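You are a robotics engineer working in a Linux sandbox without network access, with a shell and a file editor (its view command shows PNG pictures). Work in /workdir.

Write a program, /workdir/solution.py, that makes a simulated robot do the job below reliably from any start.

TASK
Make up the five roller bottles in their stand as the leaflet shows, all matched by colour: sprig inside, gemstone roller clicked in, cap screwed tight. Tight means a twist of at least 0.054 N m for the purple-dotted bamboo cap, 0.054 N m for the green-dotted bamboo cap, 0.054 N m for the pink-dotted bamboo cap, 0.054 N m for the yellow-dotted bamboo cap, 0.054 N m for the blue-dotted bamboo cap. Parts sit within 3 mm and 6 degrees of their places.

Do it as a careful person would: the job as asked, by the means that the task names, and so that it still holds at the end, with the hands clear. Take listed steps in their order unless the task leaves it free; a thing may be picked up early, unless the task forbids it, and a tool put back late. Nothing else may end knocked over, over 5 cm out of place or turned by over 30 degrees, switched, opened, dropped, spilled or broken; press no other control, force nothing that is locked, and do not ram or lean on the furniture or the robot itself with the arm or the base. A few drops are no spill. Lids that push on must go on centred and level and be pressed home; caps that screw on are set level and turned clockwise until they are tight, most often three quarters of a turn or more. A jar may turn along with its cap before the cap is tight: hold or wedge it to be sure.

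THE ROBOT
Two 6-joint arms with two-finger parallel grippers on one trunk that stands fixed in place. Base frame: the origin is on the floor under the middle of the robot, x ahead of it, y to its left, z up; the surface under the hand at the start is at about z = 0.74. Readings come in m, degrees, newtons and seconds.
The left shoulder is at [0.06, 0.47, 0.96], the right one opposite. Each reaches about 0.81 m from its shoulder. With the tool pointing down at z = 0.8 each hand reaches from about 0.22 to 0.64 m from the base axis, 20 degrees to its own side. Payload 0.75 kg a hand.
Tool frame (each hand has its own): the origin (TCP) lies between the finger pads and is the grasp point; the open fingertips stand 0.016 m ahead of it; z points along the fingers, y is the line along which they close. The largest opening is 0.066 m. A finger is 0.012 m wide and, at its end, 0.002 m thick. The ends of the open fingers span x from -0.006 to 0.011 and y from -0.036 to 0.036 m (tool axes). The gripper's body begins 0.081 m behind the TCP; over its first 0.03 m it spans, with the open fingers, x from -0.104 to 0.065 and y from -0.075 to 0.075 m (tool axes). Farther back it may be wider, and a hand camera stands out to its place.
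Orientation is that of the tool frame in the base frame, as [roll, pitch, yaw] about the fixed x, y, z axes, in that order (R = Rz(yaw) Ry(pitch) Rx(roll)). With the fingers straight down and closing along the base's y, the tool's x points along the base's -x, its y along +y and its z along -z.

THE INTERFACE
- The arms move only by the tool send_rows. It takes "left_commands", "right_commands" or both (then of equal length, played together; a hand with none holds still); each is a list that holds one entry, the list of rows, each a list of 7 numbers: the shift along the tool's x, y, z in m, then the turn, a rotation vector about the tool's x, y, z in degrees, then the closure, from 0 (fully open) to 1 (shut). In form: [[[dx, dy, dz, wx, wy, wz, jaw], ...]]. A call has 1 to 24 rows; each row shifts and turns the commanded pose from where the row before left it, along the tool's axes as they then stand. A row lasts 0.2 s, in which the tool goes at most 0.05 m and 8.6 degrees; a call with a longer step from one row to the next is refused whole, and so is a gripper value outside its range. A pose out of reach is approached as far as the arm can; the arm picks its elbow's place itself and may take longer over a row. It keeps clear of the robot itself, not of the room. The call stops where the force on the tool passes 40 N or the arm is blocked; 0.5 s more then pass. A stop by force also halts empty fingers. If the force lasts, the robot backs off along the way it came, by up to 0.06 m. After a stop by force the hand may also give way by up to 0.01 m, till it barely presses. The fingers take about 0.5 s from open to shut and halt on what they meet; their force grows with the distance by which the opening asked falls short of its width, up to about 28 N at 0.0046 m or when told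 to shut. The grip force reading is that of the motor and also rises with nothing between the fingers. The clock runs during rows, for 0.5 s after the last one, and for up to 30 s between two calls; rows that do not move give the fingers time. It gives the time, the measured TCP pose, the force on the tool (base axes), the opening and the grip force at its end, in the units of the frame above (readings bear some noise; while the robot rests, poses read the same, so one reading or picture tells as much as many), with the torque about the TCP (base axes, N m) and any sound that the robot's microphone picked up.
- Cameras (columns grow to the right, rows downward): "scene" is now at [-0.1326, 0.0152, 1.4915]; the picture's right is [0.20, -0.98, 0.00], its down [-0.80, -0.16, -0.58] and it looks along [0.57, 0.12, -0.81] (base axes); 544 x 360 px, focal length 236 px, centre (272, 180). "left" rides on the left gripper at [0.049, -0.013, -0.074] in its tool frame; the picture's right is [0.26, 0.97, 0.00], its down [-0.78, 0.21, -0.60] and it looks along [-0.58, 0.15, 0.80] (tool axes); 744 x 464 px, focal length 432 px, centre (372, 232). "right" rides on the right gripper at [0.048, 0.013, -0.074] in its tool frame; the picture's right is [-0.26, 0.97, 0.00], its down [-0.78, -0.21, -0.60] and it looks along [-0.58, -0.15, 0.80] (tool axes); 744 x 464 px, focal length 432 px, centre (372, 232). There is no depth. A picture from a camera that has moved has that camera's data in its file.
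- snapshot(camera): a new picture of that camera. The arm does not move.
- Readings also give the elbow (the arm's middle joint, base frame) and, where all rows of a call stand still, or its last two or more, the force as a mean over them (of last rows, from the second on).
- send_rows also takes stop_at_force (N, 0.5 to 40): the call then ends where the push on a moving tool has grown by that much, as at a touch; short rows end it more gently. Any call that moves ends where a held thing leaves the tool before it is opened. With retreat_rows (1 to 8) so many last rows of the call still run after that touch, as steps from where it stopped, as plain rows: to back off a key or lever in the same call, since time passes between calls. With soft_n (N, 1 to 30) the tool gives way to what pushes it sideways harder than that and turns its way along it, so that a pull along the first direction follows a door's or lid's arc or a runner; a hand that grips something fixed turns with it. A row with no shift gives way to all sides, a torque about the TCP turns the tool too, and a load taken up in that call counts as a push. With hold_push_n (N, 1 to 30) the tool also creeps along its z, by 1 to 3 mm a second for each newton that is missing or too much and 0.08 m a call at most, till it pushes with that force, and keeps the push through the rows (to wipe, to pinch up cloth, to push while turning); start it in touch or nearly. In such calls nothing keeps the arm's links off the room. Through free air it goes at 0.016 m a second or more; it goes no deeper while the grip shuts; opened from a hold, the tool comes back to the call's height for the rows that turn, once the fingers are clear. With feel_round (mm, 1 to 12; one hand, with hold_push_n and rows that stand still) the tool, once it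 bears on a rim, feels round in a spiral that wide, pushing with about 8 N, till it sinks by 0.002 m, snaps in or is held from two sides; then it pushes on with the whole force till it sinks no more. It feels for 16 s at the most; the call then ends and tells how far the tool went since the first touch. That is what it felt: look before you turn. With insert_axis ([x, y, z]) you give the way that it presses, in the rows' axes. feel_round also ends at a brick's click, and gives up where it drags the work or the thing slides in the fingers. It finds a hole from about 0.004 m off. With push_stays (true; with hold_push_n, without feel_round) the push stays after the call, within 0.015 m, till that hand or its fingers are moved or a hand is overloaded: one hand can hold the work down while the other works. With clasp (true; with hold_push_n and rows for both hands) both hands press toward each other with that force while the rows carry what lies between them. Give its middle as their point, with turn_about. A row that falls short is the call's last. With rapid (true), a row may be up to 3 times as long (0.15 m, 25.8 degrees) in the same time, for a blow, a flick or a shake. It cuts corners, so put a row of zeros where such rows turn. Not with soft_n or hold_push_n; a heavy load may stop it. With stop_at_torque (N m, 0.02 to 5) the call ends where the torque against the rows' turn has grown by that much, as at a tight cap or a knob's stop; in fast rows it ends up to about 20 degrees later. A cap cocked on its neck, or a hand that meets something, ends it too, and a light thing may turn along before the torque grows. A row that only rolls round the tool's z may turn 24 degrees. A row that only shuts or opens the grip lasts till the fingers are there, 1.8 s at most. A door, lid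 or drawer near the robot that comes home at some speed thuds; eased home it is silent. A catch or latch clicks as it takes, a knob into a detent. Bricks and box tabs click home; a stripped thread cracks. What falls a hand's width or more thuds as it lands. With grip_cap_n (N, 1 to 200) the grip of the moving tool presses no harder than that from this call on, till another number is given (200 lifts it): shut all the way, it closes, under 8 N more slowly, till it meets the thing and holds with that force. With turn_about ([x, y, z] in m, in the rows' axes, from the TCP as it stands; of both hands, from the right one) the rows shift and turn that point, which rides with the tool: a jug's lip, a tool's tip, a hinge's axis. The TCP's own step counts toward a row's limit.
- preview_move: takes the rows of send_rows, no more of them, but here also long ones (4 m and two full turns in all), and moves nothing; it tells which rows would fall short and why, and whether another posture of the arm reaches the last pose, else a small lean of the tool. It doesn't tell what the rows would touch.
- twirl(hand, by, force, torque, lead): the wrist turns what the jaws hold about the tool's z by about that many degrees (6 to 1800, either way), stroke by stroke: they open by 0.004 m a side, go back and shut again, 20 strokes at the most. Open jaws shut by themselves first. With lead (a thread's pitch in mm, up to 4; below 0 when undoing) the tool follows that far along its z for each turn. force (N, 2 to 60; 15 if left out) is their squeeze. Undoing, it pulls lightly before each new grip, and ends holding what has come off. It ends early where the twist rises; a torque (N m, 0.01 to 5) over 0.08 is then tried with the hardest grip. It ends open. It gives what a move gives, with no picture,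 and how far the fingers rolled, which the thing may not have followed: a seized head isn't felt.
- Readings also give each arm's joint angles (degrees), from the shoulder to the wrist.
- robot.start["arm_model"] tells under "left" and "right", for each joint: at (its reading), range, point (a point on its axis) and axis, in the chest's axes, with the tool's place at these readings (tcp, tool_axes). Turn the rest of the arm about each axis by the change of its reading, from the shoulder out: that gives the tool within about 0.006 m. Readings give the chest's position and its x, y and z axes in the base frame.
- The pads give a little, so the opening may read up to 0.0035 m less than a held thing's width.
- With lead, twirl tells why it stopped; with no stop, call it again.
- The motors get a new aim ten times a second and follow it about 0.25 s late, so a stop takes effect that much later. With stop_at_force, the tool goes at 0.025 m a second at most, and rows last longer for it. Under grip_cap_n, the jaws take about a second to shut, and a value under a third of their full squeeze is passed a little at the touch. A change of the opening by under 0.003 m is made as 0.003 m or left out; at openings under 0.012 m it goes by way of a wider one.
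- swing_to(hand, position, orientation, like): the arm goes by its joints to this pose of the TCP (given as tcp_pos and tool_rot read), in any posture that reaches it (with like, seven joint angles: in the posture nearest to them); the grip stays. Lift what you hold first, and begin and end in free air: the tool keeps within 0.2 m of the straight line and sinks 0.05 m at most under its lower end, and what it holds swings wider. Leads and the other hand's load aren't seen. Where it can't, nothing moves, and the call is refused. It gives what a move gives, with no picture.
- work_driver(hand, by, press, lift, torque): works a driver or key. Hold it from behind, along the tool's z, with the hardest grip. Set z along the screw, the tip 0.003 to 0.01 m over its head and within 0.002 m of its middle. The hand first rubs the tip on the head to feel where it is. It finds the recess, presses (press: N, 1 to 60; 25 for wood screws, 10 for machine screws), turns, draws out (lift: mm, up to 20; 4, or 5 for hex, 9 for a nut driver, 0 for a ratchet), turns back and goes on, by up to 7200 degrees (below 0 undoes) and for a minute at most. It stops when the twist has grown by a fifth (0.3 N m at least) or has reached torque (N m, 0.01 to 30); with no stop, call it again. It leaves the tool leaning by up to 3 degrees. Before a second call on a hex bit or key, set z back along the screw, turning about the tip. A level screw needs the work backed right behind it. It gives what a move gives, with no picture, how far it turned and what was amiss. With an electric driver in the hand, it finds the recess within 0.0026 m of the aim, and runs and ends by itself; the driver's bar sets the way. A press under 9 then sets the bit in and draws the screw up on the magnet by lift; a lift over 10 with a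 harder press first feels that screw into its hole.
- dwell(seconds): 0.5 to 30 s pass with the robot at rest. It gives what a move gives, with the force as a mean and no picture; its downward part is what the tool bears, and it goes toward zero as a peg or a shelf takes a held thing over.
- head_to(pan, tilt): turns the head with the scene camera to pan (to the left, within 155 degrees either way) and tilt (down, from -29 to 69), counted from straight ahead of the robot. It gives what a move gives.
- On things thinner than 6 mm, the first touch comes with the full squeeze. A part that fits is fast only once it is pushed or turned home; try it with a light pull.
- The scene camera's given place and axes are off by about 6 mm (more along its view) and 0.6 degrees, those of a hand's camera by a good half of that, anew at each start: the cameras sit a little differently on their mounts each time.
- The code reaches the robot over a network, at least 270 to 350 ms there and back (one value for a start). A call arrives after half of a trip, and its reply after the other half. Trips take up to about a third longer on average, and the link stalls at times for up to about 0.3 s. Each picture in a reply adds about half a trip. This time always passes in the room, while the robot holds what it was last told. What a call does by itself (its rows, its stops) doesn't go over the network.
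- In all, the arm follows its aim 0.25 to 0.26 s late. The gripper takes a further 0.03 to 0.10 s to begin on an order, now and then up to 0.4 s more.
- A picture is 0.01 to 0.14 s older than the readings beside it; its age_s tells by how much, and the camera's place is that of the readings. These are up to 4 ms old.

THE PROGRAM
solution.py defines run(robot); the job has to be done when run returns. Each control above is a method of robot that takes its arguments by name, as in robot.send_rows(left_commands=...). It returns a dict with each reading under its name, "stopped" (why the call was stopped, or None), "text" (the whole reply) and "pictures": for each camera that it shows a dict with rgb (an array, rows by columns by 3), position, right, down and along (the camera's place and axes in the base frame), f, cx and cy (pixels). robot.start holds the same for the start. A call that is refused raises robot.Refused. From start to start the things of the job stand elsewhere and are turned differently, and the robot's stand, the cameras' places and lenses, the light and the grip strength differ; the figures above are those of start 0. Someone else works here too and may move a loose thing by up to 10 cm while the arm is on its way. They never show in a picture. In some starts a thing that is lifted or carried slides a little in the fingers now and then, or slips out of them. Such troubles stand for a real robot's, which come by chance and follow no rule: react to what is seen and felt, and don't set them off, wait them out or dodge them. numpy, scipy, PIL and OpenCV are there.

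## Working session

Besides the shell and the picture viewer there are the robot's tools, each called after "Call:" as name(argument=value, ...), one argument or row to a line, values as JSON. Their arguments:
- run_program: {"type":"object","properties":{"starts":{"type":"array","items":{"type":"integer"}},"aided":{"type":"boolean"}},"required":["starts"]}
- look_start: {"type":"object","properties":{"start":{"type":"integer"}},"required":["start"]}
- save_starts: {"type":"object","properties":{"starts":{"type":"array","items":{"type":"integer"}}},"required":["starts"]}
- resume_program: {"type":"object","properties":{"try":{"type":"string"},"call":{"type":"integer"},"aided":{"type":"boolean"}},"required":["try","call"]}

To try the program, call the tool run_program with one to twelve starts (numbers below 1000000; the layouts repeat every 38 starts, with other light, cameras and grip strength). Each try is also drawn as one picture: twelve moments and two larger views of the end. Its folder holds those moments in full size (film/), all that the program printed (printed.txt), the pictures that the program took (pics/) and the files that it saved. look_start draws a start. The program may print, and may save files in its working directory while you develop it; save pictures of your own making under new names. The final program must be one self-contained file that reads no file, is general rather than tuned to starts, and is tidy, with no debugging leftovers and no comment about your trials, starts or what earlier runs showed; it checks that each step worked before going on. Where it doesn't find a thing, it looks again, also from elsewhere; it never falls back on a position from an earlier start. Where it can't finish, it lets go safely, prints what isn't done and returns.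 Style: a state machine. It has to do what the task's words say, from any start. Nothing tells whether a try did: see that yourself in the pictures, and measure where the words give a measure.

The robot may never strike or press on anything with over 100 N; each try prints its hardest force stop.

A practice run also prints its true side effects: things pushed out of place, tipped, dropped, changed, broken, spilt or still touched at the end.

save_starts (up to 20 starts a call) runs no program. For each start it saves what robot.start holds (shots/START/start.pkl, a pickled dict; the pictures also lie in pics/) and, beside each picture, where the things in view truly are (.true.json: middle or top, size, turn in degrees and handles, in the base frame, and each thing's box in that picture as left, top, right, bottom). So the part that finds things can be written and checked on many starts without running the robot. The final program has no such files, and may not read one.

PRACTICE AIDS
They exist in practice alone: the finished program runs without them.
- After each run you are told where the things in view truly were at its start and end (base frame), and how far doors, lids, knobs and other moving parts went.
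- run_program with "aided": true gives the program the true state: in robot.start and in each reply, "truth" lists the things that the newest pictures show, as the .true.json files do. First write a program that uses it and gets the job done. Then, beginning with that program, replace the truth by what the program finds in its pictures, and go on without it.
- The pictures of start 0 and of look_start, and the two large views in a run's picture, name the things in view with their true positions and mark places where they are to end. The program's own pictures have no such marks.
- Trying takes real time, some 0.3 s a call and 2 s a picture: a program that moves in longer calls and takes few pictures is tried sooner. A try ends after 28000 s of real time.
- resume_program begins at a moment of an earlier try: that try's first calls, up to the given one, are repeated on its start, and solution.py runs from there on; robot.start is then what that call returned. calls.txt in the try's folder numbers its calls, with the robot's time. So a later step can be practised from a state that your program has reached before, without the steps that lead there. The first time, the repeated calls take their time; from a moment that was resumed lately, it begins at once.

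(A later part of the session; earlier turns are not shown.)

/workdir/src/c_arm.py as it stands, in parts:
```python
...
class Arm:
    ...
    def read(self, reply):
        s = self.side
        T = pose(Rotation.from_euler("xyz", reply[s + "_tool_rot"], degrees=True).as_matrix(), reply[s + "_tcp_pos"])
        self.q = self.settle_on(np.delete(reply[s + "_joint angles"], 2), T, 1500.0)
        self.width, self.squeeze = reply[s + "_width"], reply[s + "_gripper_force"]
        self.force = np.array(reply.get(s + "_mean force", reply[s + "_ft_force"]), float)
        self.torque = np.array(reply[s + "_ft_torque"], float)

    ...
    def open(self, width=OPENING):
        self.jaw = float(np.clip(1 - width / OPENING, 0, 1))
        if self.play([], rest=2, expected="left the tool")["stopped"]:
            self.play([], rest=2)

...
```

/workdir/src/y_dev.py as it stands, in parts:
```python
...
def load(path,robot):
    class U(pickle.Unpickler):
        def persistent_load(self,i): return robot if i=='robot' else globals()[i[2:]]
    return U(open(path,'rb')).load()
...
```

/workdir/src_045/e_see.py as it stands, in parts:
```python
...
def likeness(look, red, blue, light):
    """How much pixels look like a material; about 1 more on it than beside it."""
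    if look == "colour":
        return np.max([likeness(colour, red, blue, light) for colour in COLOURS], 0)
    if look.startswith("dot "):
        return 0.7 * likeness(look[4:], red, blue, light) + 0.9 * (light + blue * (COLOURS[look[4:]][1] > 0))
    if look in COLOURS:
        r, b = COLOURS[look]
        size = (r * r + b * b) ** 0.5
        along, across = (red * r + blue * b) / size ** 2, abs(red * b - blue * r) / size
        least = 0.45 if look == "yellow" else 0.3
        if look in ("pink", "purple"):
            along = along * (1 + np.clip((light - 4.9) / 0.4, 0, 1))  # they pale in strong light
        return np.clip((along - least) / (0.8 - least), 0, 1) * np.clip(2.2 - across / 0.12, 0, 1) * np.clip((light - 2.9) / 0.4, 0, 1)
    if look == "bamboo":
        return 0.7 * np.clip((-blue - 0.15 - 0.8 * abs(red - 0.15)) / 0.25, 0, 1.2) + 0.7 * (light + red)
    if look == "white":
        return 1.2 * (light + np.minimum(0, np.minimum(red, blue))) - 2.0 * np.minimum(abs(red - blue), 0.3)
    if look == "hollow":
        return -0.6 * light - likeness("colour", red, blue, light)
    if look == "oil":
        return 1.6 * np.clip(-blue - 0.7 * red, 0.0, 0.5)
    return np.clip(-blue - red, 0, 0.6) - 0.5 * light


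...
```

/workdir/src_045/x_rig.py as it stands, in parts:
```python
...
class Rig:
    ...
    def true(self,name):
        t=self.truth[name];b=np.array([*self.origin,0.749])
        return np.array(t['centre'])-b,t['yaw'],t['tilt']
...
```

```bash
cd /workdir && cat src/g_move.py src/c_arm.py
```

```text
# ---------------------------------------------------------------- getting about and looking

PARKED = np.array([8.0, -25.0, 110.0, 0.0, 75.0, 0.0])
BENT = 15.0  # with the wrist straighter than this, the arm turns it in ways of its own
# Views of the left half of the work area: the spot (x, y), heading off the arm's own, tilt, distance and roll.
SURVEY = [(0.0, 0.1, 0, 25, 0.33, 0), (0.0, 0.25, 10, 20, 0.33, -20), (0.1, 0.3, 30, 30, 0.33, 0), (0.1, 0.12, -20, 30, 0.31, 30),
          (-0.08, 0.0, 0, 15, 0.3, 60), (-0.1, 0.15, 0, 10, 0.28, -90), (-0.08, 0.33, 20, 10, 0.3, 90), (0.0, 0.2, 0, -5, 0.24, 150),
          (0.05, 0.36, 20, 20, 0.3, -60), (0.15, 0.2, 0, 25, 0.3, -10), (-0.03, 0.1, -50, 40, 0.26, 0), (-0.03, 0.2, 50, 35, 0.26, -40)]


def facing(arm, target, heading, tilt, distance, roll):
    """The tool pose whose camera looks at the target from that far, `tilt` degrees off straight down."""
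    R = tool_axes(heading, tilt, roll + 90)
    return pose(R, target - R[:, 2] * distance) @ inverse(arm.cal.mount)


def survey_postures(arm, shift):
    sign = -MIRROR[arm.side]
    for x, y, heading, tilt, distance, roll in SURVEY:
        target = np.array([x, y * sign, 0.0]) + shift
        for ease in range(8):
            T = facing(arm, target, bearing(target - arm.cal.shoulder) + sign * heading * (1 - ease / 8), tilt + 4 * ease, distance, sign * roll)
            T[2, 3] = max(T[2, 3], 0.15)
            options = [q for q in arm.cal.joints(T) if (q > LOW + 8).all() and (q < HIGH - 8).all() and q[2] > 30 and q[4] > 10]
            if options:
                yield options[0]
                break


def viewpoint(arm, room, sights, target, wish):
    """Joint angles for a close look at a target; wish(direction to the camera) gives a cost. None if there are none."""
    options = []
    for heading, tilt, distance, roll in itertools.product(range(0, 360, 24), (8, 22, 36, 50, 62), (0.19, 0.24, 0.3), (0, 90, 180, -90)):
        T = facing(arm, target, heading, tilt, distance, roll)
        cost, q = posture(arm, T)
        if q is not None:
            back = -(T @ arm.cal.mount)[:3, 2]
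            options.append(Hold(0.3 * cost + 15 * distance + wish(back) + abs(q - arm.q).max() / 120, arm, None, back, T, q, distance))

    def check(hold):
        if min(room.for_hand(arm, hold.T, OPENING)) > 0.02:
            blocked = sights.gaps(target + hold.spin * np.linspace(0.025, hold.opening, 24)[:, None]).min() < 0.008
            return hold._replace(cost=hold.cost + 4 * blocked)

    return next((hold.q for hold in cheapest(options, check)), None)


def with_stiff_wrist(arm, q, point):
    """Joint angles that bring the tool to a point nearby by shoulder and elbow alone."""
    for _ in range(3):
        miss = arm.cal.to_base[:3, :3] @ (point - arm.cal.tool(q)[:3, 3])
        q = q + np.r_[np.linalg.solve(np.radians(jacobian(arm.side, q)[:3, :3]), miss), 0, 0, 0]
    return q


def column(arm, q, height):
    """Joint angles that lift the tool to a height, drawn toward the shoulder as far as the reach demands.

    Where the wrist would have to straighten, it keeps its bend and the tool tilts instead."""
    start, path, drawn = arm.cal.tool(q)[:3, 3], [q], 0.0
    inward, rise = unit((arm.cal.shoulder - start) * [1, 1, 0]), height - start[2]
    for lift in np.linspace(0, rise, int(np.ceil(max(rise, 0) / 0.025)) + 1)[1:]:
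        T = pose(arm.cal.tool(path[-1])[:3, :3], start + lift * UP)
        while not (options := [p for p in arm.cal.joints(moved(T, drawn * inward)) if p[2] > min(q[2] - 3, 36)]):
            drawn += 0.004
            if drawn > 0.4:
                raise Trouble("out of reach")
        step = min(options, key=lambda p: abs(p - path[-1]).max())
        path.append(step if abs(step[4]) > BENT else with_stiff_wrist(arm, path[-1], T[:3, 3] + drawn * inward))
    return path


def joint_line(arm, a, b):
    n = int(np.ceil(max(abs(b - a).max() / 6, np.linalg.norm(arm.cal.tool(a)[:3, 3] - arm.cal.tool(b)[:3, 3]) / 0.03, 1)))
    return list(np.linspace(a, b, n + 1))


def crossing(arm, a, b):
    """Legs from one set of joint angles to another; a wrist that bends through straight does so on a leg of its own."""
    stops = [a, b]
    if a[4] * b[4] < 0:
        straight = a + (b - a) * a[4] / (a[4] - b[4])
        stops[1:1] = [straight + np.eye(6)[4] * BENT * np.sign(end[4]) for end in (a, b)]
    return [joint_line(arm, *ends) for ends in zip(stops, stops[1:])]


def free_way(arm, room, goal, held):
    """Legs up, across and down to the goal's joint angles that keep the hand and its load clear."""
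    def space(q):
        if (q < LOW + 1).any() or (q > HIGH - 1).any():
            return -1.0
        T = arm.cal.tool(q)
        gaps = list(room.for_hand(arm, T, arm.width))
        if held is not None:
            points = held.carried(T).points()[::3]
            gaps += [room.gaps(points).min(), (points[:, 2] - ground(points)).min()]
        return min(gaps)

    best = (-np.inf, None)
    for height in (-1.0, 0.05, 0.08, 0.11, 0.14, 0.17, 0.2, 0.24, 0.28, 0.33):
        up, down = column(arm, arm.q, height), column(arm, goal, height)
        across = crossing(arm, up[-1], down[-1])
        spare = [space(q) - (0.016 if len(across) == 1 else 0.03) for leg in across for q in leg]
        for leg in up, down:
            spare += [space(q) - min(0.003, space(leg[0]) - 0.001) for q in leg[1:]]
        best = max(best, (min(spare), [up, *across, down[::-1]]), key=lambda option: option[0])
        if best[0] > 0:
            break
    if best[0] < -0.016:
        raise Trouble("there is no free way")
    return [leg for leg in best[1] if len(leg) > 1]


def travel(arm, room, goal, held=None):
    """Goes to the goal's joint angles, finding a new way if the arm settles in another posture than meant."""
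    for attempt in range(3):
        if attempt == 2:
            arm.trace([arm.q] + column(arm, arm.q, 0.28))
            arm.swing(column(arm, goal, 0.28)[-1])
        for leg in free_way(arm, room, goal, held):
            arm.trace([arm.q] + leg[1:])
            if abs(arm.q - leg[-1]).max() > 15:
                dev(arm.rig, "astray", arm, leg)
                break
        else:
            return
    raise Trouble("the arm didn't get where it was sent")


def carrying(held, goal, like):
    """The tool pose, as near as may be to the given one, that puts a held part in the goal pose."""
    now = like[:3, :3] @ held.axis
    R = turn(np.cross(now, goal.axis), np.degrees(np.arccos(np.clip(now @ goal.axis, -1, 1)))) @ like[:3, :3]
    return pose(R, goal.centre - R @ held.centre)


def between_pads(held, grasp):
    """A part (tool axes) as the closing pads centre and align it."""
    flat = np.array([1.0, 0.0, 1.0])
    return Thing(held.kind, held.colour, held.centre * flat, held.axis * (1 - flat if grasp.ends else flat))


def close_in(arm, T, point):
    """Brings the open fingers from the waiting pose round a part."""
    near = blend(T, backed(T), 0.4)
    arm.line(near, 0.012)
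    arm.place(point, apply(near, point), 0.001, 0.002, 4)
    arm.glide(apply(T, point) + 0.002 * UP - apply(arm.T, point))
    arm.place(point, apply(T, point), 0.0007, 0.0006)
    if np.linalg.norm(apply(arm.T, point) - apply(T, point)) > 0.003:
        raise Trouble("the fingers didn't get round the part")


def descend(arm, point, goal, mouth, limit, urge=0.0):
    """Lowers a point of the tool to a goal or till it bears with the limit force, steering it while it is above the mouth.

    Once it touches, the push grows by `urge` a step, if that is given. Returns the height reached."""
    waits = 0
    for _ in range(40):
        now = apply(arm.T, point)
        miss, above = (goal - now) * [1, 1, 0], now[2] - mouth
        dev(arm.rig, "descend", now - goal, above)
        if now[2] < goal[2] + 0.0008 or arm.force[2] > limit:
            break
        if arm.force[2] > TOUCH and urge:
            arm.bear(point, urge)
            continue
        if above > 0.0045:
            step = min(above - 0.003, 0.007)
        elif above > 0.0012 and np.linalg.norm(miss) > 0.0006 and waits < 5:
            step, waits = 0.0003, waits + 1
        else:
            step = 0.0015 if above > -0.002 else 0.003
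        arm.glide(0.9 * miss * (above > 0.0005) - step * UP, slack=0.0005)
    return now[2]


# ---------------------------------------------------------------- turning a cap

class Screwing:
    """The strokes that an arm can give a cap: its grasp and the joint angles of the longest clockwise turn."""

    PUSH, TWIST = 5.0, 0.1  # N down on the cap; N m at which a stroke ends, well over what counts as tight

    def __init__(self, arm, room, cap):
        self.arm, self.room, self.cap = arm, room, cap
        self.worth, self.grasp, self.path = 0.0, None, []
        for lean, roll in (0, 0), (14, 180), (14, 0), (26, 180), (26, 0), (38, 180), (38, 0), (48, 180):
            grasp, run, span = Grasp(CAP, lean, roll, 0.019), [], 360 if lean == 0 else 144
            for spin in bearing(cap.centre - arm.cal.shoulder) + np.arange(span, -span - 1, -8):
                T = grasp.on(cap, spin)
                q = posture(arm, T)[1]
                fits = q is not None and q[2] > 36 and q[4] > 20 and abs(q[5]) < 160 and room.for_hand(arm, T, grasp.width + 0.008)[0] > 0.003
                run = (run if run and abs(q - run[-1]).max() < 25 else []) + [q] if fits else []
                for n in range(1, min(len(run), 24) + 1):
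                    stretch = max(0, 48 - min(q[2] for q in run[-n:]))
                    worth = n * (1 - lean / 150) * (1 - stretch / 18)
                    if worth > self.worth:
                        self.worth, self.grasp, self.path = worth, grasp, run[-n:]

    def grip_at(self, index):
        """Winds the open fingers round the cap to that point of the stroke, and shuts them."""
        arm, point = self.arm, self.grasp.point
        now = int(np.argmin([abs(q - arm.q).max() for q in self.path]))
        arm.trace([arm.q] + [self.path[i] for i in np.linspace(now, index, abs(index - now) + 1).round().astype(int)])
        arm.place(point, apply(arm.cal.tool(self.path[index]), point), 0.0008, 0.0015, 4)
        arm.shut()
        if abs(arm.width - self.grasp.width) > 0.004:
            raise Trouble("the fingers closed on something else")

    def turn_through(self, path, push):
        """Turns the held cap while pressing on it; tells how far it went and whether the twist ended that."""
        arm, start = self.arm, self.arm.T
        stopped = arm.trace(path, self.grasp.point, -push * UP, stop_at_torque=self.TWIST, expected="torque")["stopped"]
        angle = (60 - rotvec(arm.T[:3, :3] @ start[:3, :3].T)[2]) % 360 - 60
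        dev(arm.rig, "turned", angle, stopped, self.grasp.point)
        return angle, bool(stopped)

    def release(self):
        self.arm.relax()
        self.arm.open(self.grasp.width + 0.008)

    def plain_stroke(self, most):
        """Turns the cap by up to that many degrees and tells how many it were."""
        self.grip_at(0)
        self.arm.press(self.arm.q, self.grasp.point, -self.PUSH * UP)
        angle, _ = self.turn_through(self.path[:3 + int(most / 8)], self.PUSH)
        self.release()
        return angle

    def tipping(self, way, degrees):
        """The move that tips the bottle in its hole toward a level direction."""
        return about(np.r_[self.cap.centre[:2], (HOLE_FLOOR + STAND_TOP) / 2], turn(np.cross(UP, way), degrees))

    def wedge(self, degrees, side):
        """Where in the stroke, and which way along the pads' line of closing, the bottle is best tipped."""
        arm, n, best = self.arm, min(len(self.path), 7), (np.inf, None, None)
        for first, sign in itertools.product(range(len(self.path) - n + 1), (1, -1)):
            poses = [arm.cal.tool(q) for q in self.path[first:first + n]]
            way = unit(sign * poses[n // 2][:3, 1] * [1, 1, 0])
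            poses = [self.tipping(way, degrees) @ T for T in poses[::max(n // 2, 1)]]
            space = min(self.room.for_hand(arm, T, self.grasp.width)[0] for T in poses)
            postures = [posture(arm, T) for T in poses]
            if space > 0.002 and all(q is not None and q[4] > 12 for _, q in postures):
                cost = max(cost for cost, _ in postures) + side * way[0] - 100 * min(space, 0.008)
                best = min(best, (cost, first, way), key=lambda option: option[0])
        if best[1] is None:
            raise Trouble("there is no room to wedge the bottle")
        return best[1], best[2], 8 * (n - 1)

    def wedged_stroke(self, degrees, side):
        """Tips the bottle till it binds in its hole and can't turn along, then turns the cap; True if it got tight."""
        arm, point = self.arm, self.grasp.point
        first, way, sweep = self.wedge(degrees, side)
        self.grip_at(first)
        start = arm.T

        def joints(tip, angle):
            return arm.joints(self.tipping(way, tip) @ about(self.cap.centre, rot_z(-angle)) @ start)

        arm.trace([arm.q] + [joints(degrees * k / 3, 0) for k in (1, 2, 3)], point, -8 * UP, rest=2)
        dev(arm.rig, "tipped", degrees, way)
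        angle, tight = self.turn_through([joints(degrees, angle) for angle in range(0, sweep + 1, 4)], 8)
        arm.trace([arm.q, joints(degrees / 2, angle), joints(0, angle)], point, -2 * UP)
        self.release()
        return tight


# ---------------------------------------------------------------- one arm: readings, friction, moves

OPENING, TOUCH = 0.066, 2.5


def jacobian(side, q):
    """Shift (m) and turn (rad) of the tool for a radian of each joint."""
    s = MIRROR[side]
    R1 = rot_z(s * q[0])
    R3 = R1 @ rot_y(q[1] + q[2])
    R4 = R3 @ rot_z(s * q[3])
    tool_z = (R4 @ rot_y(q[4]))[:, 2]
    elbow = R1 @ rot_y(q[1]) @ [0.0595, 0, 0.3]
    wrist = elbow + R3[:, 2] * FORE
    axes = np.array([s * UP, R1[:, 1], R1[:, 1], s * R3[:, 2], R4[:, 1], s * tool_z])
    levers = wrist + tool_z * HAND - np.array([0 * UP, 0 * UP, elbow, wrist, wrist, wrist])
    return np.vstack([np.cross(axes, levers).T, axes.T])


def gravity_load(q):
    """The arm's weight on each joint, in the direction of its reading (N m, roughly)."""
    upper, fore = np.sin(np.radians(q[1] + BEND)) * UPPER, np.sin(np.radians(q[1] + q[2])) * FORE
    hand = (rot_y(q[1] + q[2]) @ rot_z(q[3]) @ rot_y(q[4]))[0, 2] * 0.1
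    return 9.81 * np.array([0, 2.0 * upper + 1.15 * fore + 0.6 * hand, 1.15 * fore + 0.6 * hand, 0, 0, 0])


def rows_between(a, b, jaw, step=0.045, angle=8.0):
    w, shift = rotvec(a[:3, :3].T @ b[:3, :3]), b[:3, 3] - a[:3, 3]
    n = int(max(1, np.ceil(np.linalg.norm(shift) / step), np.ceil(np.linalg.norm(w) / angle)))
    return [[float(v) for v in (*(shift / n) @ (a[:3, :3] @ from_rotvec(w * i / n)), *(w / n), jaw)] for i in range(n)]


def blend(a, b, t):
    return pose(a[:3, :3] @ from_rotvec(rotvec(a[:3, :3].T @ b[:3, :3]) * t), a[:3, 3] + (b[:3, 3] - a[:3, 3]) * t)


def moved(T, shift):
    return pose(T[:3, :3], T[:3, 3] + shift)


class Trouble(Exception):
    """A step went otherwise than it should."""


class Arm:
    """Soft joints stick until their aim leads them by a dead band; `aim` is the running estimate of that aim."""

    DROOP_PER_LOAD = np.array([0, 0.16, 0.13, 0, 0, 0])
    PLAY, PLAY_PER_LOAD = np.array([0.165, 0.22, 0.19, 0.13, 0.2, 0.18]), np.array([0, 0.085, 0.065, 0, 0, 0])
    STIFFNESS = np.array([1.35, 4.6, 4.0, 0.55, 1.45, 0.17])  # N m a degree

    def __init__(self, rig, side):
        self.rig, self.side = rig, side
        self.read(rig.robot.start)
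        self.mount = inverse(forward(side, self.q)) @ Picture(rig.robot.start["pictures"][side]).given
        self.aim, self.jaw, self.cal = self.q.copy(), 0.0, None

    def settle_on(self, q, T, weight):
        """Joint angles near q that give the pose T."""
        now = forward(self.side, q)
        scale = np.r_[np.full(3, 1 / 5e-5), np.full(3, weight)]
        J = np.radians(jacobian(self.side, q)) * scale[:, None]
        r = np.r_[T[:3, 3] - now[:3, 3], np.radians(rotvec(T[:3, :3] @ now[:3, :3].T))] * scale
        return q + np.linalg.solve(J.T @ J + np.eye(6) / 0.04 ** 2, J.T @ r)

    def read(self, reply):
        s = self.side
        T = pose(Rotation.from_euler("xyz", reply[s + "_tool_rot"], degrees=True).as_matrix(), reply[s + "_tcp_pos"])
        self.q = self.settle_on(np.delete(reply[s + "_joint angles"], 2), T, 1500.0)
        self.width, self.squeeze = reply[s + "_width"], reply[s + "_gripper_force"]
        self.force = np.array(reply.get(s + "_mean force", reply[s + "_ft_force"]), float)
        self.torque = np.array(reply[s + "_ft_torque"], float)

    @property
    def T(self):
        return self.cal.tool(self.q)

    def joints(self, T, near=None):
        near = self.q if near is None else near
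        options = [q for q in self.cal.joints(T) if (q > LOW).all() and (q < HIGH).all()]
        if not options:
            raise Trouble("out of reach")
        return min(options, key=lambda q: abs(q - near).max())

    def lead(self, q, way):
        """How far the aim lies from joints that slide in these directions (0: the middle of the dead band)."""
        load = gravity_load(q)
        return way * (self.PLAY + self.PLAY_PER_LOAD * abs(load)) - self.DROOP_PER_LOAD * load

    def reckon(self, before, lead):
        """After a move that met nothing: joints that slid have the planned lead, the others lie within their band."""
        if self.force[2] < TOUCH:
            slid = (self.q - before) ** 2 / ((self.q - before) ** 2 + 0.12 ** 2)
            gap = slid * lead + (1 - slid) * (self.aim - self.q)
            self.aim = self.q + np.clip(gap, self.lead(self.q, -1), self.lead(self.q, 1))

    def play(self, rows, rest=0, expected=None, **options):
        """Sends rows; a stop is a trouble unless its reason holds the expected word."""
        rows = rows + [[0.0] * 6 + [self.jaw]] * rest
        for i in range(0, len(rows), 24):
            reply = self.rig.call("send_rows", **{self.side + "_commands": [rows[i:i + 24]]}, **options)
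            if reply["stopped"]:
                self.aim = self.q + self.lead(self.q, 0)
                if expected is None or expected not in reply["stopped"]:
                    raise Trouble(reply["stopped"])
                break
        return reply

    def send(self, aims, step=0.045, **options):
        rows = []
        for aim in aims:
            aim = np.clip(aim, LOW + 0.5, HIGH - 0.5)
            aim[2] = max(aim[2], BEND + 4)
            rows += rows_between(forward(self.side, self.aim), forward(self.side, aim), self.jaw, step)
            self.aim = aim
        return self.play(rows, **options)

    def shift(self, shifts, **options):
        """Shifts the aim by these steps (base axes) without turning it; turning rows are played less exactly."""
        T, rows = forward(self.side, self.aim), []
        for shift in shifts:
            rows += rows_between(T, moved(T, shift), self.jaw)
            T = moved(T, shift)
        self.aim = min(joints_for(self.side, T) or [self.aim], key=lambda q: abs(q - self.aim).max())
        return self.play(rows, **options)

    def open(self, width=OPENING):
        self.jaw = float(np.clip(1 - width / OPENING, 0, 1))
        if self.play([], rest=2, expected="left the tool")["stopped"]:
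            self.play([], rest=2)

    def shut(self):
        self.jaw = 1.0
        self.play([], rest=3)

    def pinch(self, point):
        """Takes a sprig, which shutting would crush, by closing to its width; the fingers often stop short of that."""
        goal = apply(self.T, point)
        for width in np.linspace(0.0065, 0.0059, 12):
            self.open(width)
            dev(self.rig, "pinched")
            if self.width < 0.0064 and self.squeeze >= 0.8:
                return
            self.open(0.0115)
            self.place(point, goal, 0.001, 0.001, 2)

    def swing(self, q):
        """Goes by the joints to these angles; False if the robot finds no way there."""
        aim = np.clip(q + self.lead(q, np.sign(q - self.q)), LOW + 0.5, HIGH - 0.5)
        T = forward(self.side, aim)
        angles = Rotation.from_matrix(T[:3, :3]).as_euler("xyz", degrees=True)
        try:
            reply = self.rig.call("swing_to", hand=self.side, position=T[:3, 3].tolist(), orientation=angles.tolist(), like=np.insert(aim, 2, 0).tolist())
        except self.rig.robot.Refused:
            return False
        self.aim = aim
        if reply["stopped"]:
            self.aim = self.q + self.lead(self.q, 0)
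            raise Trouble(reply["stopped"])
        return True

    def pushing(self, q, point, push):
        """How far the aim has to lead the joints for a point of the tool to push with that force."""
        lever = forward(self.side, q)[:3, :3] @ point
        return jacobian(self.side, q).T @ np.r_[push, np.cross(lever, push)] / self.STIFFNESS

    def press(self, q, point, push):
        return self.send([q + self.lead(q, 0) + self.pushing(q, point, push)], rest=2)

    def relax(self):
        self.send([self.q + self.lead(self.q, 0)], rest=2)

    def bear(self, point, force, **options):
        """Shifts the aim so that a point of the tool that rests on something presses straight down that much harder."""
        J = jacobian(self.side, self.q)
        J = J[:3] + np.cross(J[3:].T, forward(self.side, self.q)[:3, :3] @ point).T
        return self.shift([np.radians(J / self.STIFFNESS) @ J.T @ (-force * UP)], **options)

    def trace(self, path, point=np.zeros(3), push=np.zeros(3), **options):
        """Leads the joints through these angles, friction allowed for, pushing all along if a force is given."""
        before, aims = self.q, []
        lead = self.lead(self.q, 0) if push.any() else self.aim - self.q
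        for a, b in zip(path, path[1:]):
            lead = np.where(abs(b - a) > 0.02, self.lead(b, np.sign(b - a)), lead)
            aims.append(b + lead + self.pushing(b, point, push))
        reply = self.send(aims, **options)
        if not push.any():
            self.reckon(before, lead)
        return reply

    def follow(self, poses, **options):
        path = [self.q]
        for T in poses:
            path.append(self.joints(T, path[-1]))
        return self.trace(path, **options)

    def line(self, T, step=0.02, **options):
        start = self.T
        n = int(max(1, np.ceil(np.linalg.norm(T[:3, 3] - start[:3, 3]) / step), np.ceil(np.linalg.norm(rotvec(start[:3, :3].T @ T[:3, :3])) / 6)))
        return self.follow([blend(start, T, (i + 1) / n) for i in range(n)], **options)

    def glide(self, by, step=0.004, slack=0.0, **options):
        """Moves the tool straight by that much without turning its aim; the height may miss by `slack`."""
        before, q, aim = self.q, self.q, self.aim
        by = self.cal.to_base[:3, :3] @ by
        start, shifts, n = forward(self.side, q)[:3, 3], [], int(np.ceil(np.linalg.norm(by) / step + 1e-6))
        for i in range(n):
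            J = np.radians(jacobian(self.side, q))
            per_shift = np.linalg.solve(J.T @ J + 1e-9 * np.eye(6), J.T)[:, :3]
            low, high = np.minimum(self.lead(q, -1), aim - q), np.maximum(self.lead(q, 1), aim - q)
            want, shift = start + by * (i + 1) / n - forward(self.side, q)[:3, 3], np.zeros(3)
            for _ in range(80):
                gap = aim + per_shift @ shift - q
                slide = gap - np.clip(gap, low, high)
                miss = want - J[:3] @ slide
                miss[2] -= np.clip(miss[2], -slack, slack)
                shift += 0.5 * miss
            q, aim = q + slide, aim + per_shift @ shift
            shifts.append(shift)
        reply = self.shift(shifts, **options)
        self.reckon(before, aim - q)
        return reply

    def place(self, point, goal, across=0.0004, height=0.001, tries=8):
        """Nudges the tool in free air until a point of it (tool axes) is that near the goal."""
        for _ in range(tries):
            miss = goal - apply(self.T, point)
            if np.hypot(*miss[:2]) < across and abs(miss[2]) < height:
                return True
            self.glide(miss, slack=0.6 * height)
        return False

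    def look(self):
        picture = Picture(self.rig.call("snapshot", camera=self.side)["pictures"][self.side])
        picture.side, picture.width = self.side, self.width
        picture.q = self.settle_on(self.q, picture.given @ inverse(self.mount), 8000.0)
        self.cal.learn(picture, picture.q)
        return self.placed(picture)

    def placed(self, picture):
        """The picture with its camera where the calibration now has it."""
        picture.tool = self.cal.tool(picture.q)
        picture.T = picture.tool @ self.cal.mount
        picture.hidden = hidden_by_fingers(picture)
        picture.balance(self.cal.gains)
        return picture
```

```bash
cd /workdir && cat t44.py t33.py ck.py t61.py; cat src/y_dev.py
```

```text
from t42 import *
WORK_AREA = ((-0.21, -0.41), (0.23, 0.43))
RUNS=sorted(os.path.basename(d) for r in('031','044') for d in glob.glob(f'runs/{r}_start*') if '031_start8' not in d)
def get(run):
    ps=[loadp(p) for p in metas(run)[:24] if p.state=='SURVEY'];f=f'runs/{run}/recal.pkl'
    if not os.path.exists(f):
        C={}
        for p in ps:
            if p.side not in C: C[p.side]=Calibration(p.side,pose(np.eye(3),p.origin+[0.008,-0.006,0]),inverse(forward(p.side,p.q))@p.given)
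            C[p.side].learn(p,p.q)
        pickle.dump({s:(c.x,c.gains,c.board,c.given_mount) for s,c in C.items()},open(f,'wb'))
    for s,(x,g,b,m) in pickle.load(open(f,'rb')).items():
        c=Calibration(s,b,m);c.use(x)
        for p in ps:
            if p.side==s: p.tool=c.tool(p.q);p.T=p.tool@c.mount;p.balance(g);p.hidden=hidden_by_fingers(p)
    return ps
def one(run):
    cv2.setNumThreads(1);ps=get(run);T=truths(ps);out=[];t0=time.time();leaf=find_leaflet(ps)
    for kind in KINDS:
        for th,m in find_all(kind,list(COLOURS),ps,WORK_AREA,leaf):
            c=[t for t in T if t[0] is kind and np.linalg.norm(t[2]-th.centre)<0.004]
            col=th.colour or colour_of(th,ps)
            out.append((kind.name,col,m,bool(c) and col in(None,c[0][1]),th.centre*1000,c and np.linalg.norm(c[0][2]-th.centre)*1000))
    miss=[(t[0].name,t[1],t[2]*1000) for t in T if t[0] in KINDS and not any(o[3] and o[0]==t[0].name and np.linalg.norm(o[4]-t[2]*1000)<4 for o in out)]
    return run,out,miss,time.time()-t0,find_stand(ps,WORK_AREA) is not None
if __name__=='__main__':
    import multiprocessing as mp
    KINDS=[globals()[a] for a in sys.argv[1:]]
    R=mp.Pool(2).map(one,RUNS,1)
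    for k in KINDS:
        g=sorted((round(o[2],2),r[0][9:],str(o[1])) for r in R for o in r[1] if o[0]==k.name and o[3]);b=sorted(((round(o[2],2),r[0][9:],o[1],o[4].round().astype(int).tolist()) for r in R for o in r[1] if o[0]==k.name and not o[3]),key=lambda x:-x[0])
        print(k.name,'good',len(g),'median %.2f'%g[len(g)//2][0],g[:5],'err',np.percentile([o[5] for r in R for o in r[1] if o[0]==k.name and o[3]],[50,95,100]));print('   false',b[:5])
    print('miss',[(r[0][9:],m[0],m[1],m[2].round().astype(int).tolist()) for r in R for m in r[2]]);print('time',np.mean([r[3] for r in R]),'no stand',[r[0] for r in R if not r[4]])
from dev import *
def metas(run):
    M=pickle.load(open(f'/workdir/runs/{run}/meta.pkl','rb'));out=[]
    fs=sorted((f for f in glob.glob(f"/workdir/runs/{run}/pics/*.png") if not os.path.basename(f).startswith('000_')),key=lambda f:int(os.path.basename(f).split('_')[0]))
    for m in M:
        if m['i']>len(fs): break
        p=mk(m);p.file=fs[m['i']-1];assert p.side in p.file,(p.file,m['i']);out.append(p)
    return out
def loadp(p):
    p.raw=p.rgb=cv2.imread(p.file)[:,:,::-1].copy();p.balance(getattr(p,'gains',np.ones(3)));p.hidden=hidden_by_fingers(p);return p
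def crop(p,c,half=0.055,size=240):
    """upright view about point c"""
    d=unit(c-p.T[:3,3]);r=unit(np.cross(d,UP));dn=np.cross(d,r)
    a,b=np.meshgrid(np.linspace(-half,half,size)*0.6,np.linspace(-half,half,size*5//3))
    return sample(p.rgb,p.project(c+a[...,None]*r+b[...,None]*dn))[:,:,::-1].copy()
if __name__=='__main__':
  ims=[]
  for run in ('027_start1','027_start5'):
    for p in metas(run):
        if p.thing and p.thing[0]=='sprig' and p.state=='VERIFY':
            loadp(p);im=crop(p,apply(p.stand,[HOLE_X,SLOT_Y[p.thing[1]],0.055]));cv2.putText(im,'%d %s'%(p.n,p.thing[1]),(3,14),0,.5,(0,255,255));ims.append(im)
            print(run,p.n,p.thing[1],[(k,(np.array(t['centre'])-p.origin)*1000,t['tilt']) for k,t in p.truth.items() if 'sprig' in k and k.startswith(NAMES[p.thing[1]])])
  mont(ims,'v/a.png',5)
from t33 import *
import __main__,enum,re,collections,itertools
exec(compile(open('/workdir/src/h_job.py').read(),'h','exec'))
def ck(path):
    G=globals()
    class U(pickle.Unpickler):
        def persistent_load(self,i): return None if i=='robot' else G[i[2:]]
        def find_class(self,m,n):
            return G[n] if n in G and m not in('numpy','collections','builtins') and not m.startswith('numpy') else super().find_class(m,n)
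    return U(open('/workdir/runs/'+path,'rb')).load()
def ck_before(run,n):
    ns=sorted(int(f.split('ck_')[1][:-4]) for f in glob.glob(f'/workdir/runs/{run}/ck_*.pkl'))
    return ck(f'{run}/ck_{max(k for k in ns if k<=n)}.pkl')[0]
from ck import *
j=ck_before('046_start1037',800);w=j.world
t=[t for t in w.loose if t.kind is SPRIG][0];print(t,t.centre,t.axis,j.failures)
for c,ax in (([-51.8,-71.9,3.2],[-8.7,-5,0]),([-50.3,-106.9,3.2],[0.1,10,0])):
    t.centre=np.array(c)/1000;t.axis=unit(ax);P=Planner(w,j.arms,t,[])
    for arm in j.arms:
        for g in P.fitting:
            r=reachable(arm,t,g);pk=P.picks(arm,g);f=P.fitting_hold(arm,g)
            if r: print(arm.side,g.lean,g.roll,'reach %.1f'%r[0].cost,r[0].q.round(),[round(x*1000,1) for x in P.room_now.for_hand(arm,r[0].T,0.016)],pk and '%.1f'%pk[0].cost,f and '%.1f'%f.cost)
    d=P.direct();s=P.staged(P.all_picks()[:14]);print(d and d.cost,s and s.cost)

import pickle,time,os,traceback
np.set_printoptions(precision=1,suppress=True,linewidth=220)
LOG=open('log.txt','w')
NAMES=dict(purple=('lavender','amethyst','purple'),green=('rosemary','jade','green'),pink=('heather','rose q','pink'),yellow=('goldenrod','citrine','yellow'),blue=('cornflower','lapis','blue-d'))
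BUDGET,TIME=4200,12000
class D: state='';tr=[];n=0;truth={};origin=None;pics=0;meta=[];t0=time.time()
def log(*a): print(*a,file=LOG,flush=True)
def mm(v): return '['+' '.join('%.1f'%x for x in np.asarray(v)*1000)+']'
def true_of(kind,colour,near=None):
    c=[(k,t) for k,t in D.truth.items() if any(k.startswith(NAMES[c_]) for c_ in ([colour] if colour else NAMES)) and (kind.name if kind is not ROLLER else 'ball') in k]
    if not c or D.origin is None: return None
    o=[(np.array(t['centre'])-D.origin,t['yaw'],t['tilt'],t['n'],k) for k,t in c]
    return min(o,key=lambda x:np.linalg.norm(x[0]-near) if near is not None else 0)
def vs(t):
    r=true_of(t.kind,t.colour,t.centre)
    return '' if r is None else ' err %s tilt %s%s%s'%(mm(t.centre-r[0]),r[2],'' if r[3]==D.n else ' (old)','' if t.colour else ' '+r[4][:6])
GLOBALS={id(v):k for k,v in list(globals().items()) if isinstance(v,Kind)}
ALLG=[g for v in GRASPS.values() for l in v for g in l]
def dump(obj,path,robot):
    class P(pickle.Pickler):
        def persistent_id(self,o):
            if o is robot: return 'robot'
            if id(o) in GLOBALS: return 'g:'+GLOBALS[id(o)]
            if isinstance(o,type) and globals().get(o.__name__) is o and o.__module__==Job.__module__: return 'g:'+o.__name__
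    with open(path,'wb') as f: P(f).dump(obj)
def load(path,robot):
    class U(pickle.Unpickler):
        def persistent_load(self,i): return robot if i=='robot' else globals()[i[2:]]
    return U(open(path,'rb')).load()
_placed=Arm.look
def _look(self):
    p=_placed(self);j=self.rig
    D.meta.append(dict({k:v for k,v in p.__dict__.items() if k not in('rgb','raw','hidden')},gains=self.cal.gains,n=D.n,i=D.pics,state=D.state,thing=j.thing and (j.thing.kind.name,j.thing.colour,j.thing.centre,j.thing.axis),held=j.held and (j.held.centre,j.held.axis),stand=j.world.stand,truth={k:t for k,t in D.truth.items() if t['n']==D.n},origin=D.origin))
    return p
Arm.look=_look
def hs(h): return '%s%s%d/%d%+d q3=%d q5=%d'%(h.arm.side[0],'E' if h.grasp.ends else 'S' if h.grasp.shallow else '',h.grasp.lean,h.grasp.roll//180,h.spin,h.q[2],h.q[4])
def dev(j,what,*a):
    arm=j and j.arm
    if what=='call':
        D.n+=1;r=a[1];D.pics+=a[0]=='snapshot'
        for t in r.get('truth') or []:
            o=D.truth.get(t['name'])
            if o and D.origin is not None and not t['name'].startswith(('candle','drip')) and np.linalg.norm(np.array(o['centre'])-t['centre'])>(0.012 if 'sprig' in t['name'] else 0.0045) and not (j.thing and j.thing.colour and t['name'].startswith(NAMES[j.thing.colour]) and (j.thing.kind.name if j.thing.kind is not ROLLER else 'ball') in t['name'] and D.state not in('LOCATE','PLAN','SURVEY')) and D.state!='TIGHTEN':
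                log(D.n,' MOVED',t['name'],'since',o['n'],mm(np.array(o['centre'])-D.origin),'->',mm(np.array(t['centre'])-D.origin),t['tilt'])
            D.truth[t['name']]=dict(t,n=D.n)
        if D.n>BUDGET or time.time()-D.t0>TIME: raise KeyboardInterrupt('budget')
        if r.get('stopped'): log(D.n,' STOP',r['stopped'][:90])
        elif a[0]!='snapshot':
            for l in r.get('text','').split('\n'):
                if l.strip() and not l.startswith(('left','right','clock','chest','head pan','truth','stops so far')): log(D.n,' TEXT',l[:200])
    elif what=='state':
        D.state=a[0].name
        if a[0] is not State.CHOOSE: log(D.n,D.state,j.thing,'t=%d'%(time.time()-D.t0))
        if a[0] in(State.CHOOSE,State.PARK):
            pic,way,j.picture,j.way=j.picture,j.way,None,None;dump((j,D.n,D.truth,D.origin),'ck_%d.pkl'%D.n,j.robot);j.picture,j.way=pic,way
            pickle.dump(D.meta,open('meta.pkl','wb'))
    elif what=='trouble': isinstance(a[0],Trouble) or log(traceback.format_exc());log(D.n,' TROUBLE',a[0],'| w %.1f'%(arm.width*1000) if arm else '',mm(arm.T[:3,3]) if arm else '',arm.q if arm else '')
    elif what=='board':
        p=a[0][:3,3];D.origin=np.r_[np.round((p[:2]-[0.425,-0.015])/0.05)*0.05+[0.425,-0.015],0.749];log(' board',mm(p),'%.2f'%a[1])
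    elif what=='seen': log(D.n,'  seen',a[0],mm(a[0].centre),a[0].axis*10,'m %.2f'%a[1],vs(a[0]))
    elif what=='stand':
        t=D.truth.get('roller bottle stand');log(D.n,'  stand',mm(a[0][:2,3]),'%.1f'%bearing(a[0][:3,0]),a[1],t and (mm(np.array(t['centre'])-D.origin),t['yaw']+90))
    elif what=='plan': p=a[0];D.tr=[];log('  plan',p and ('%.1f'%p.cost,hs(p.pick),'open %.1f'%(p.pick.opening*1000),hs(p.put),mm(p.goal.centre),p.final))
    elif what=='gripped': log(D.n,'  grip w %.1f f %.1f'%(arm.width*1000,arm.squeeze),'miss',mm(arm.T[:3,3]-j.way.pick.grasp.on(j.thing,j.way.pick.spin)[:3,3]),' '.join(D.tr) if j.thing.kind is SPRIG else '')
    elif what=='held':
        T=j.picture.tool;h,m=in_hand(j.held,j.picture);log(D.n,'  held m %.2f'%m,'moved',mm(T[:3,:3]@(h.foot-j.held.foot)),'prior',vs(j.held.carried(T)),'w %.1f f %.1f'%(arm.width*1000,arm.squeeze))
    elif what=='pinched': D.tr.append('%.1f/%.1f'%(arm.width*1000,arm.squeeze))
    elif what=='note': log(D.n,'  note',*['%.2f'%x if isinstance(x,float) else x for x in a])
    elif what=='height': log(D.n,'  height',a[1],a[0].name,a[2] and '%.1f'%(a[2]*1000))
    elif what=='astray': log(D.n,' ASTRAY',a[0].q,'leg',a[1][0],a[1][-1],mm(a[0].T[:3,3]))
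    elif what=='tipped': log(D.n,'  tipped',a[0],'%d'%bearing(a[1]))
    elif what=='target':
        t=D.truth.get('roller bottle stand');b=true_of(BOTTLE,a[0].colour)
        log('  entry tilt %.0f q3 %d'%(np.degrees(np.arccos(a[1].axis[2])),arm.q[2]),'seat err',mm((a[0].centre-b[0])[:2]) if b and a[0].kind is not BOTTLE else t and mm(a[0].centre[:2]-apply(pose(rot_z(t['yaw']+90),np.array(t['centre'])-D.origin),[HOLE_X,SLOT_Y[a[0].colour],0])[:2]));D.tr=[]
    elif what=='descend': D.tr.append('%.1f/%.1f/%.0f'%(np.hypot(*a[0][:2])*1000,a[1]*1000,arm.force[2]))
    elif what=='lowered': log(D.n,'  lowered',mm(a[0][:2]),'z %.1f'%(a[1]*1000),' '.join(D.tr));D.tr=[]
    elif what=='pressed': log(D.n,'  press',a[0],mm(apply(arm.T,a[1])),arm.force)
    elif what=='stroke': log('  stroke',a[0].arm.side,a[0].grasp and (a[0].grasp.lean,a[0].grasp.roll,len(a[0].path)))
    elif what=='turned':
        s=''
        if AIDED:
            j.call('snapshot',camera=arm.side);c,b=(true_of(k,j.thing.colour) for k in(CAP,BOTTLE))
            t=D.truth['roller bottle stand']
            if c and b: s='capz %d bottle %d tilt %d rel %d stand %s %d%s'%(c[0][2]*1000,b[1],b[2],(b[1]-c[1])%360,mm((np.array(t['centre'])-D.origin)[:2]),t['tilt'],'' if c[3]==b[3]==D.n else ' (old)')
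        log(D.n,'  turned %.0f'%a[0],bool(a[1]),'Mz %.2f'%arm.torque[2],s)
def run(robot):
    global AIDED
    AIDED='truth' in robot.start
    try:
        if RESUME:
            j,D.n,D.truth,D.origin=load('/workdir/runs/'+RESUME,robot);j.run(State.CHOOSE)
        else: Job(robot).run()
    except KeyboardInterrupt: log('BUDGET')
    except Exception: log(traceback.format_exc());raise
    finally: pickle.dump(D.meta,open('meta.pkl','wb'));log('END',D.n,'t=%d'%(time.time()-D.t0))
```

```bash
cd /workdir && sed -i "s/for r in('031','044')/for r in('031','044','046')/" t44.py && time python t44.py CAP 2>&1 | tail -8 | cut -c1-900
python - <<'E'
import re
p='/workdir/src/e_see.py';s=open(p).read()
s=s.replace("""0, 1.2) + 0.7 * (light + red)
""","""0, 1.2) + 0.7 * (light + red) - 0.9 * likeness("yellow", red, blue, light)
""")
open(p,'w').write(s)
E
cat t42.py | head -20; time python t44.py CAP 2>&1 | tail -8 | cut -c1-900
```

```text
cap good 165 median 0.74 [(0.32, '23', 'yellow'), (0.5, '1007', 'yellow'), (0.53, '36', 'yellow'), (0.53, '36', 'yellow'), (0.57, '1035', 'yellow')] err [0.66 1.37 1.97]
   false [(0.37, '10', 'pink', [-78, 222, 29]), (0.37, '10', 'pink', [-78, 221, 30]), (0.33, '0', None, [192, 236, 3]), (0.32, '3', 'pink', [-74, 223, 25]), (0.31, '2', 'pink', [-75, 223, 23])]
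miss []
time 2.6701313293341435 no stand []
from t33 import *
def truths(ps):
    T={}
    for p in ps: T.update(p.truth)
    o=ps[-1].origin;out=[]
    for k,t in T.items():
        col=[c for c in NAMES if k.startswith(NAMES[c])]
        if col: out.append((BOTTLE if 'bottle' in k else SPRIG if 'sprig' in k else CAP if 'cap' in k else ROLLER,col[0],np.array(t['centre'])-o,t))
    return out
def survey_pics(run):
    ps=[loadp(p) for p in metas(run) if p.state=='SURVEY'][:24]
    for side in('left','right'):
        mine=[p for p in ps if p.side==side];last=mine[-1]
        cal=Calibration(side,np.eye(4),np.eye(4))
        for p in mine: p.balance(getattr(last,'gains',np.ones(3)))
    return ps
if __name__=='__main__':
  ims=[]
  for run,kind,col in (('044_start22',SPRIG,'yellow'),('044_start22',SPRIG,'blue'),('044_start22',SPRIG,'green'),('044_start1035',SPRIG,'yellow'),('044_start22',BOTTLE,'pink'),('044_start8',BOTTLE,'yellow'),('044_start1007',CAP,'purple'),('044_start1013',CAP,'green')):
    ps=survey_pics(run);c=[t[2] for t in truths(ps) if t[0] is kind and t[1]==col][0]
cap good 165 median 0.74 [(0.61, '1035', 'None'), (0.61, '1035', 'pink'), (0.61, '36', 'yellow'), (0.61, '36', 'yellow'), (0.61, '4', 'None')] err [0.68 1.37 2.36]
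   false [(0.37, '10', 'pink', [-78, 221, 29]), (0.36, '10', 'pink', [-78, 221, 30]), (0.33, '3', 'pink', [-74, 223, 25]), (0.31, '2', 'pink', [-75, 223, 23]), (0.3, '5', 'pink', [-76, 222, 24])]
miss []
time 2.787323424310395 no stand []
real	1m32.263s
user	2m31.697s
sys	0m6.581s

real	1m17.515s
user	2m3.044s
sys	0m6.954s
```

```bash
cd /workdir && python - <<'E'
import json,glob,collections
for d in sorted(glob.glob('shots/*'),key=lambda s:int(s.split('/')[1])):
    T={}
    for f in glob.glob(d+'/pics/*.true.json'):
        j=json.load(open(f))
        L=j if isinstance(j,list) else j.get('things',j)
        for t in L: T[t['name']]=t
    o=[(k[:22],t.get('tilt'),[round(x*1000) for x in t['centre']]) for k,t in T.items() if 'centre' in t and any(w in k for w in('bottle','cap','ball','sprig')) and 'stand' not in k and t.get('tilt') is not None and 12<t['tilt']<78 ]
    if o: print(d,o)
E
grep -n "seen.*bottle\|TROUBLE" runs/046_start23/log.txt | head -20 | cut -c1-200
```

```text
shots/23 [('cornflower roller bott', 47, [649, 231, 777])]
shots/1011 [('cornflower roller bott', 47, [649, 231, 777])]
4:64   seen purple bottle [-23.7 251.3 44.0] [ 0.  0. 10.] m 0.67  err [0.3 0.3 -0.0] tilt 0
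5:64   seen green bottle [69.4 273.3 44.0] [ 0.  0. 10.] m 0.55  err [0.4 0.3 -0.0] tilt 0
6:64   seen pink bottle [104.7 78.5 44.0] [ 0.  0. 10.] m 0.69  err [0.7 0.5 -0.0] tilt 0
7:64   seen yellow bottle [4.9 208.1 44.0] [ 0.  0. 10.] m 0.65  err [0.9 0.1 -0.0] tilt 0
8:64   seen blue bottle [184.9 196.7 35.0] [ 0.  0. 10.] m 0.00  err [10.9 0.7 7.0] tilt 47
27:68   seen yellow bottle [4.6 208.1 44.0] [ 0.  0. 10.] m 0.65  err [0.6 0.1 -0.0] tilt 0
31:72   seen yellow bottle [3.5 209.1 44.0] [ 0.  0. 10.] m 0.65  err [-0.5 1.1 -0.0] tilt 0
32:72   seen yellow bottle [3.9 208.9 44.0] [ 0.  0. 10.] m 0.59  err [-0.1 0.9 -0.0] tilt 0
42:115   seen yellow bottle [45.4 -45.5 50.0] [ 0.  0. 10.] m 0.58  err [1.4 -0.5 -0.0] tilt 0
46:120   seen pink bottle [104.5 78.2 44.0] [ 0.  0. 10.] m 0.74  err [0.5 0.2 -0.0] tilt 0
50:123   seen pink bottle [104.5 78.2 44.0] [ 0.  0. 10.] m 0.79  err [0.5 0.2 -0.0] tilt 0
51:123   seen pink bottle [104.5 78.1 44.0] [ 0.  0. 10.] m 0.76  err [0.5 0.1 -0.0] tilt 0
60:160   seen pink bottle [46.1 1.1 50.0] [ 0.  0. 10.] m 0.64  err [1.1 0.1 -0.0] tilt 0
64:163   seen green bottle [69.6 273.5 44.0] [ 0.  0. 10.] m 0.48  err [0.6 0.5 -0.0] tilt 0
68:167   seen green bottle [69.8 273.5 44.0] [ 0.  0. 10.] m 0.56  err [0.8 0.5 -0.0] tilt 0
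69:167   seen green bottle [69.8 273.4 44.0] [ 0.  0. 10.] m 0.54  err [0.8 0.4 -0.0] tilt 0
78:203   seen green bottle [46.4 46.3 50.0] [ 0.  0. 10.] m 0.53  err [1.4 0.3 -0.0] tilt 0
82:206   seen purple bottle [-23.6 251.3 44.0] [ 0.  0. 10.] m 0.70  err [0.4 0.3 -0.0] tilt 0
86:211   seen purple bottle [-23.7 250.9 44.0] [ 0.  0. 10.] m 0.70  err [0.3 -0.1 -0.0] tilt 0
87:211   seen purple bottle [-23.6 251.1 44.0] [ 0.  0. 10.] m 0.68  err [0.4 0.1 -0.0] tilt 0
```

```bash
cd /workdir && cat t59.py; python t59.py 046_start23 0 60 174,196,28 0.06 2>&1 | tail -3
```

```text
from t33 import *
run=sys.argv[1];a,b=int(sys.argv[2]),int(sys.argv[3]);c=np.array([float(x) for x in sys.argv[4].split(',')])/1000;half=float(sys.argv[5])/1000 if len(sys.argv)>5 else .06;ims=[]
for p in metas(run):
    if a<=p.n<=b:
        uv=p.project(c[None])
        if not (10<uv[0,0]<734 and 10<uv[0,1]<454): continue
        loadp(p)
        if p.hidden[int(uv[0,1]),int(uv[0,0])]: continue
        h=int(half*p.f/np.linalg.norm(c-p.T[:3,3]));uv=uv[0].astype(int);im=cv2.copyMakeBorder(p.rgb[:,:,::-1].copy(),h,h,h,h,0)
        im=cv2.resize(im[uv[1]:uv[1]+2*h,uv[0]:uv[0]+2*h],(240,240));cv2.putText(im,'%d %s %d'%(p.n,p.state[:3],1000*np.linalg.norm(c-p.T[:3,3])),(3,14),0,.5,(0,255,255));ims.append(im)
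mont(ims[:12],'v/a.png',6)
    im=cv2.resize(im[uv[1]:uv[1]+2*h,uv[0]:uv[0]+2*h],(240,240));cv2.putText(im,'%d %s %d'%(p.n,p.state[:3],1000*np.linalg.norm(c-p.T[:3,3])),(3,14),0,.5,(0,255,255));ims.append(im)
cv2.error: OpenCV(4.12.0) /io/opencv/modules/imgproc/src/resize.cpp:4208: error: (-215:Assertion failed) !ssize.empty() in function 'resize'
```

```bash
cd /workdir && python t59.py 046_start23 0 64 174,196,28 70 2>&1 | tail -3
```

```text
(no output)
```

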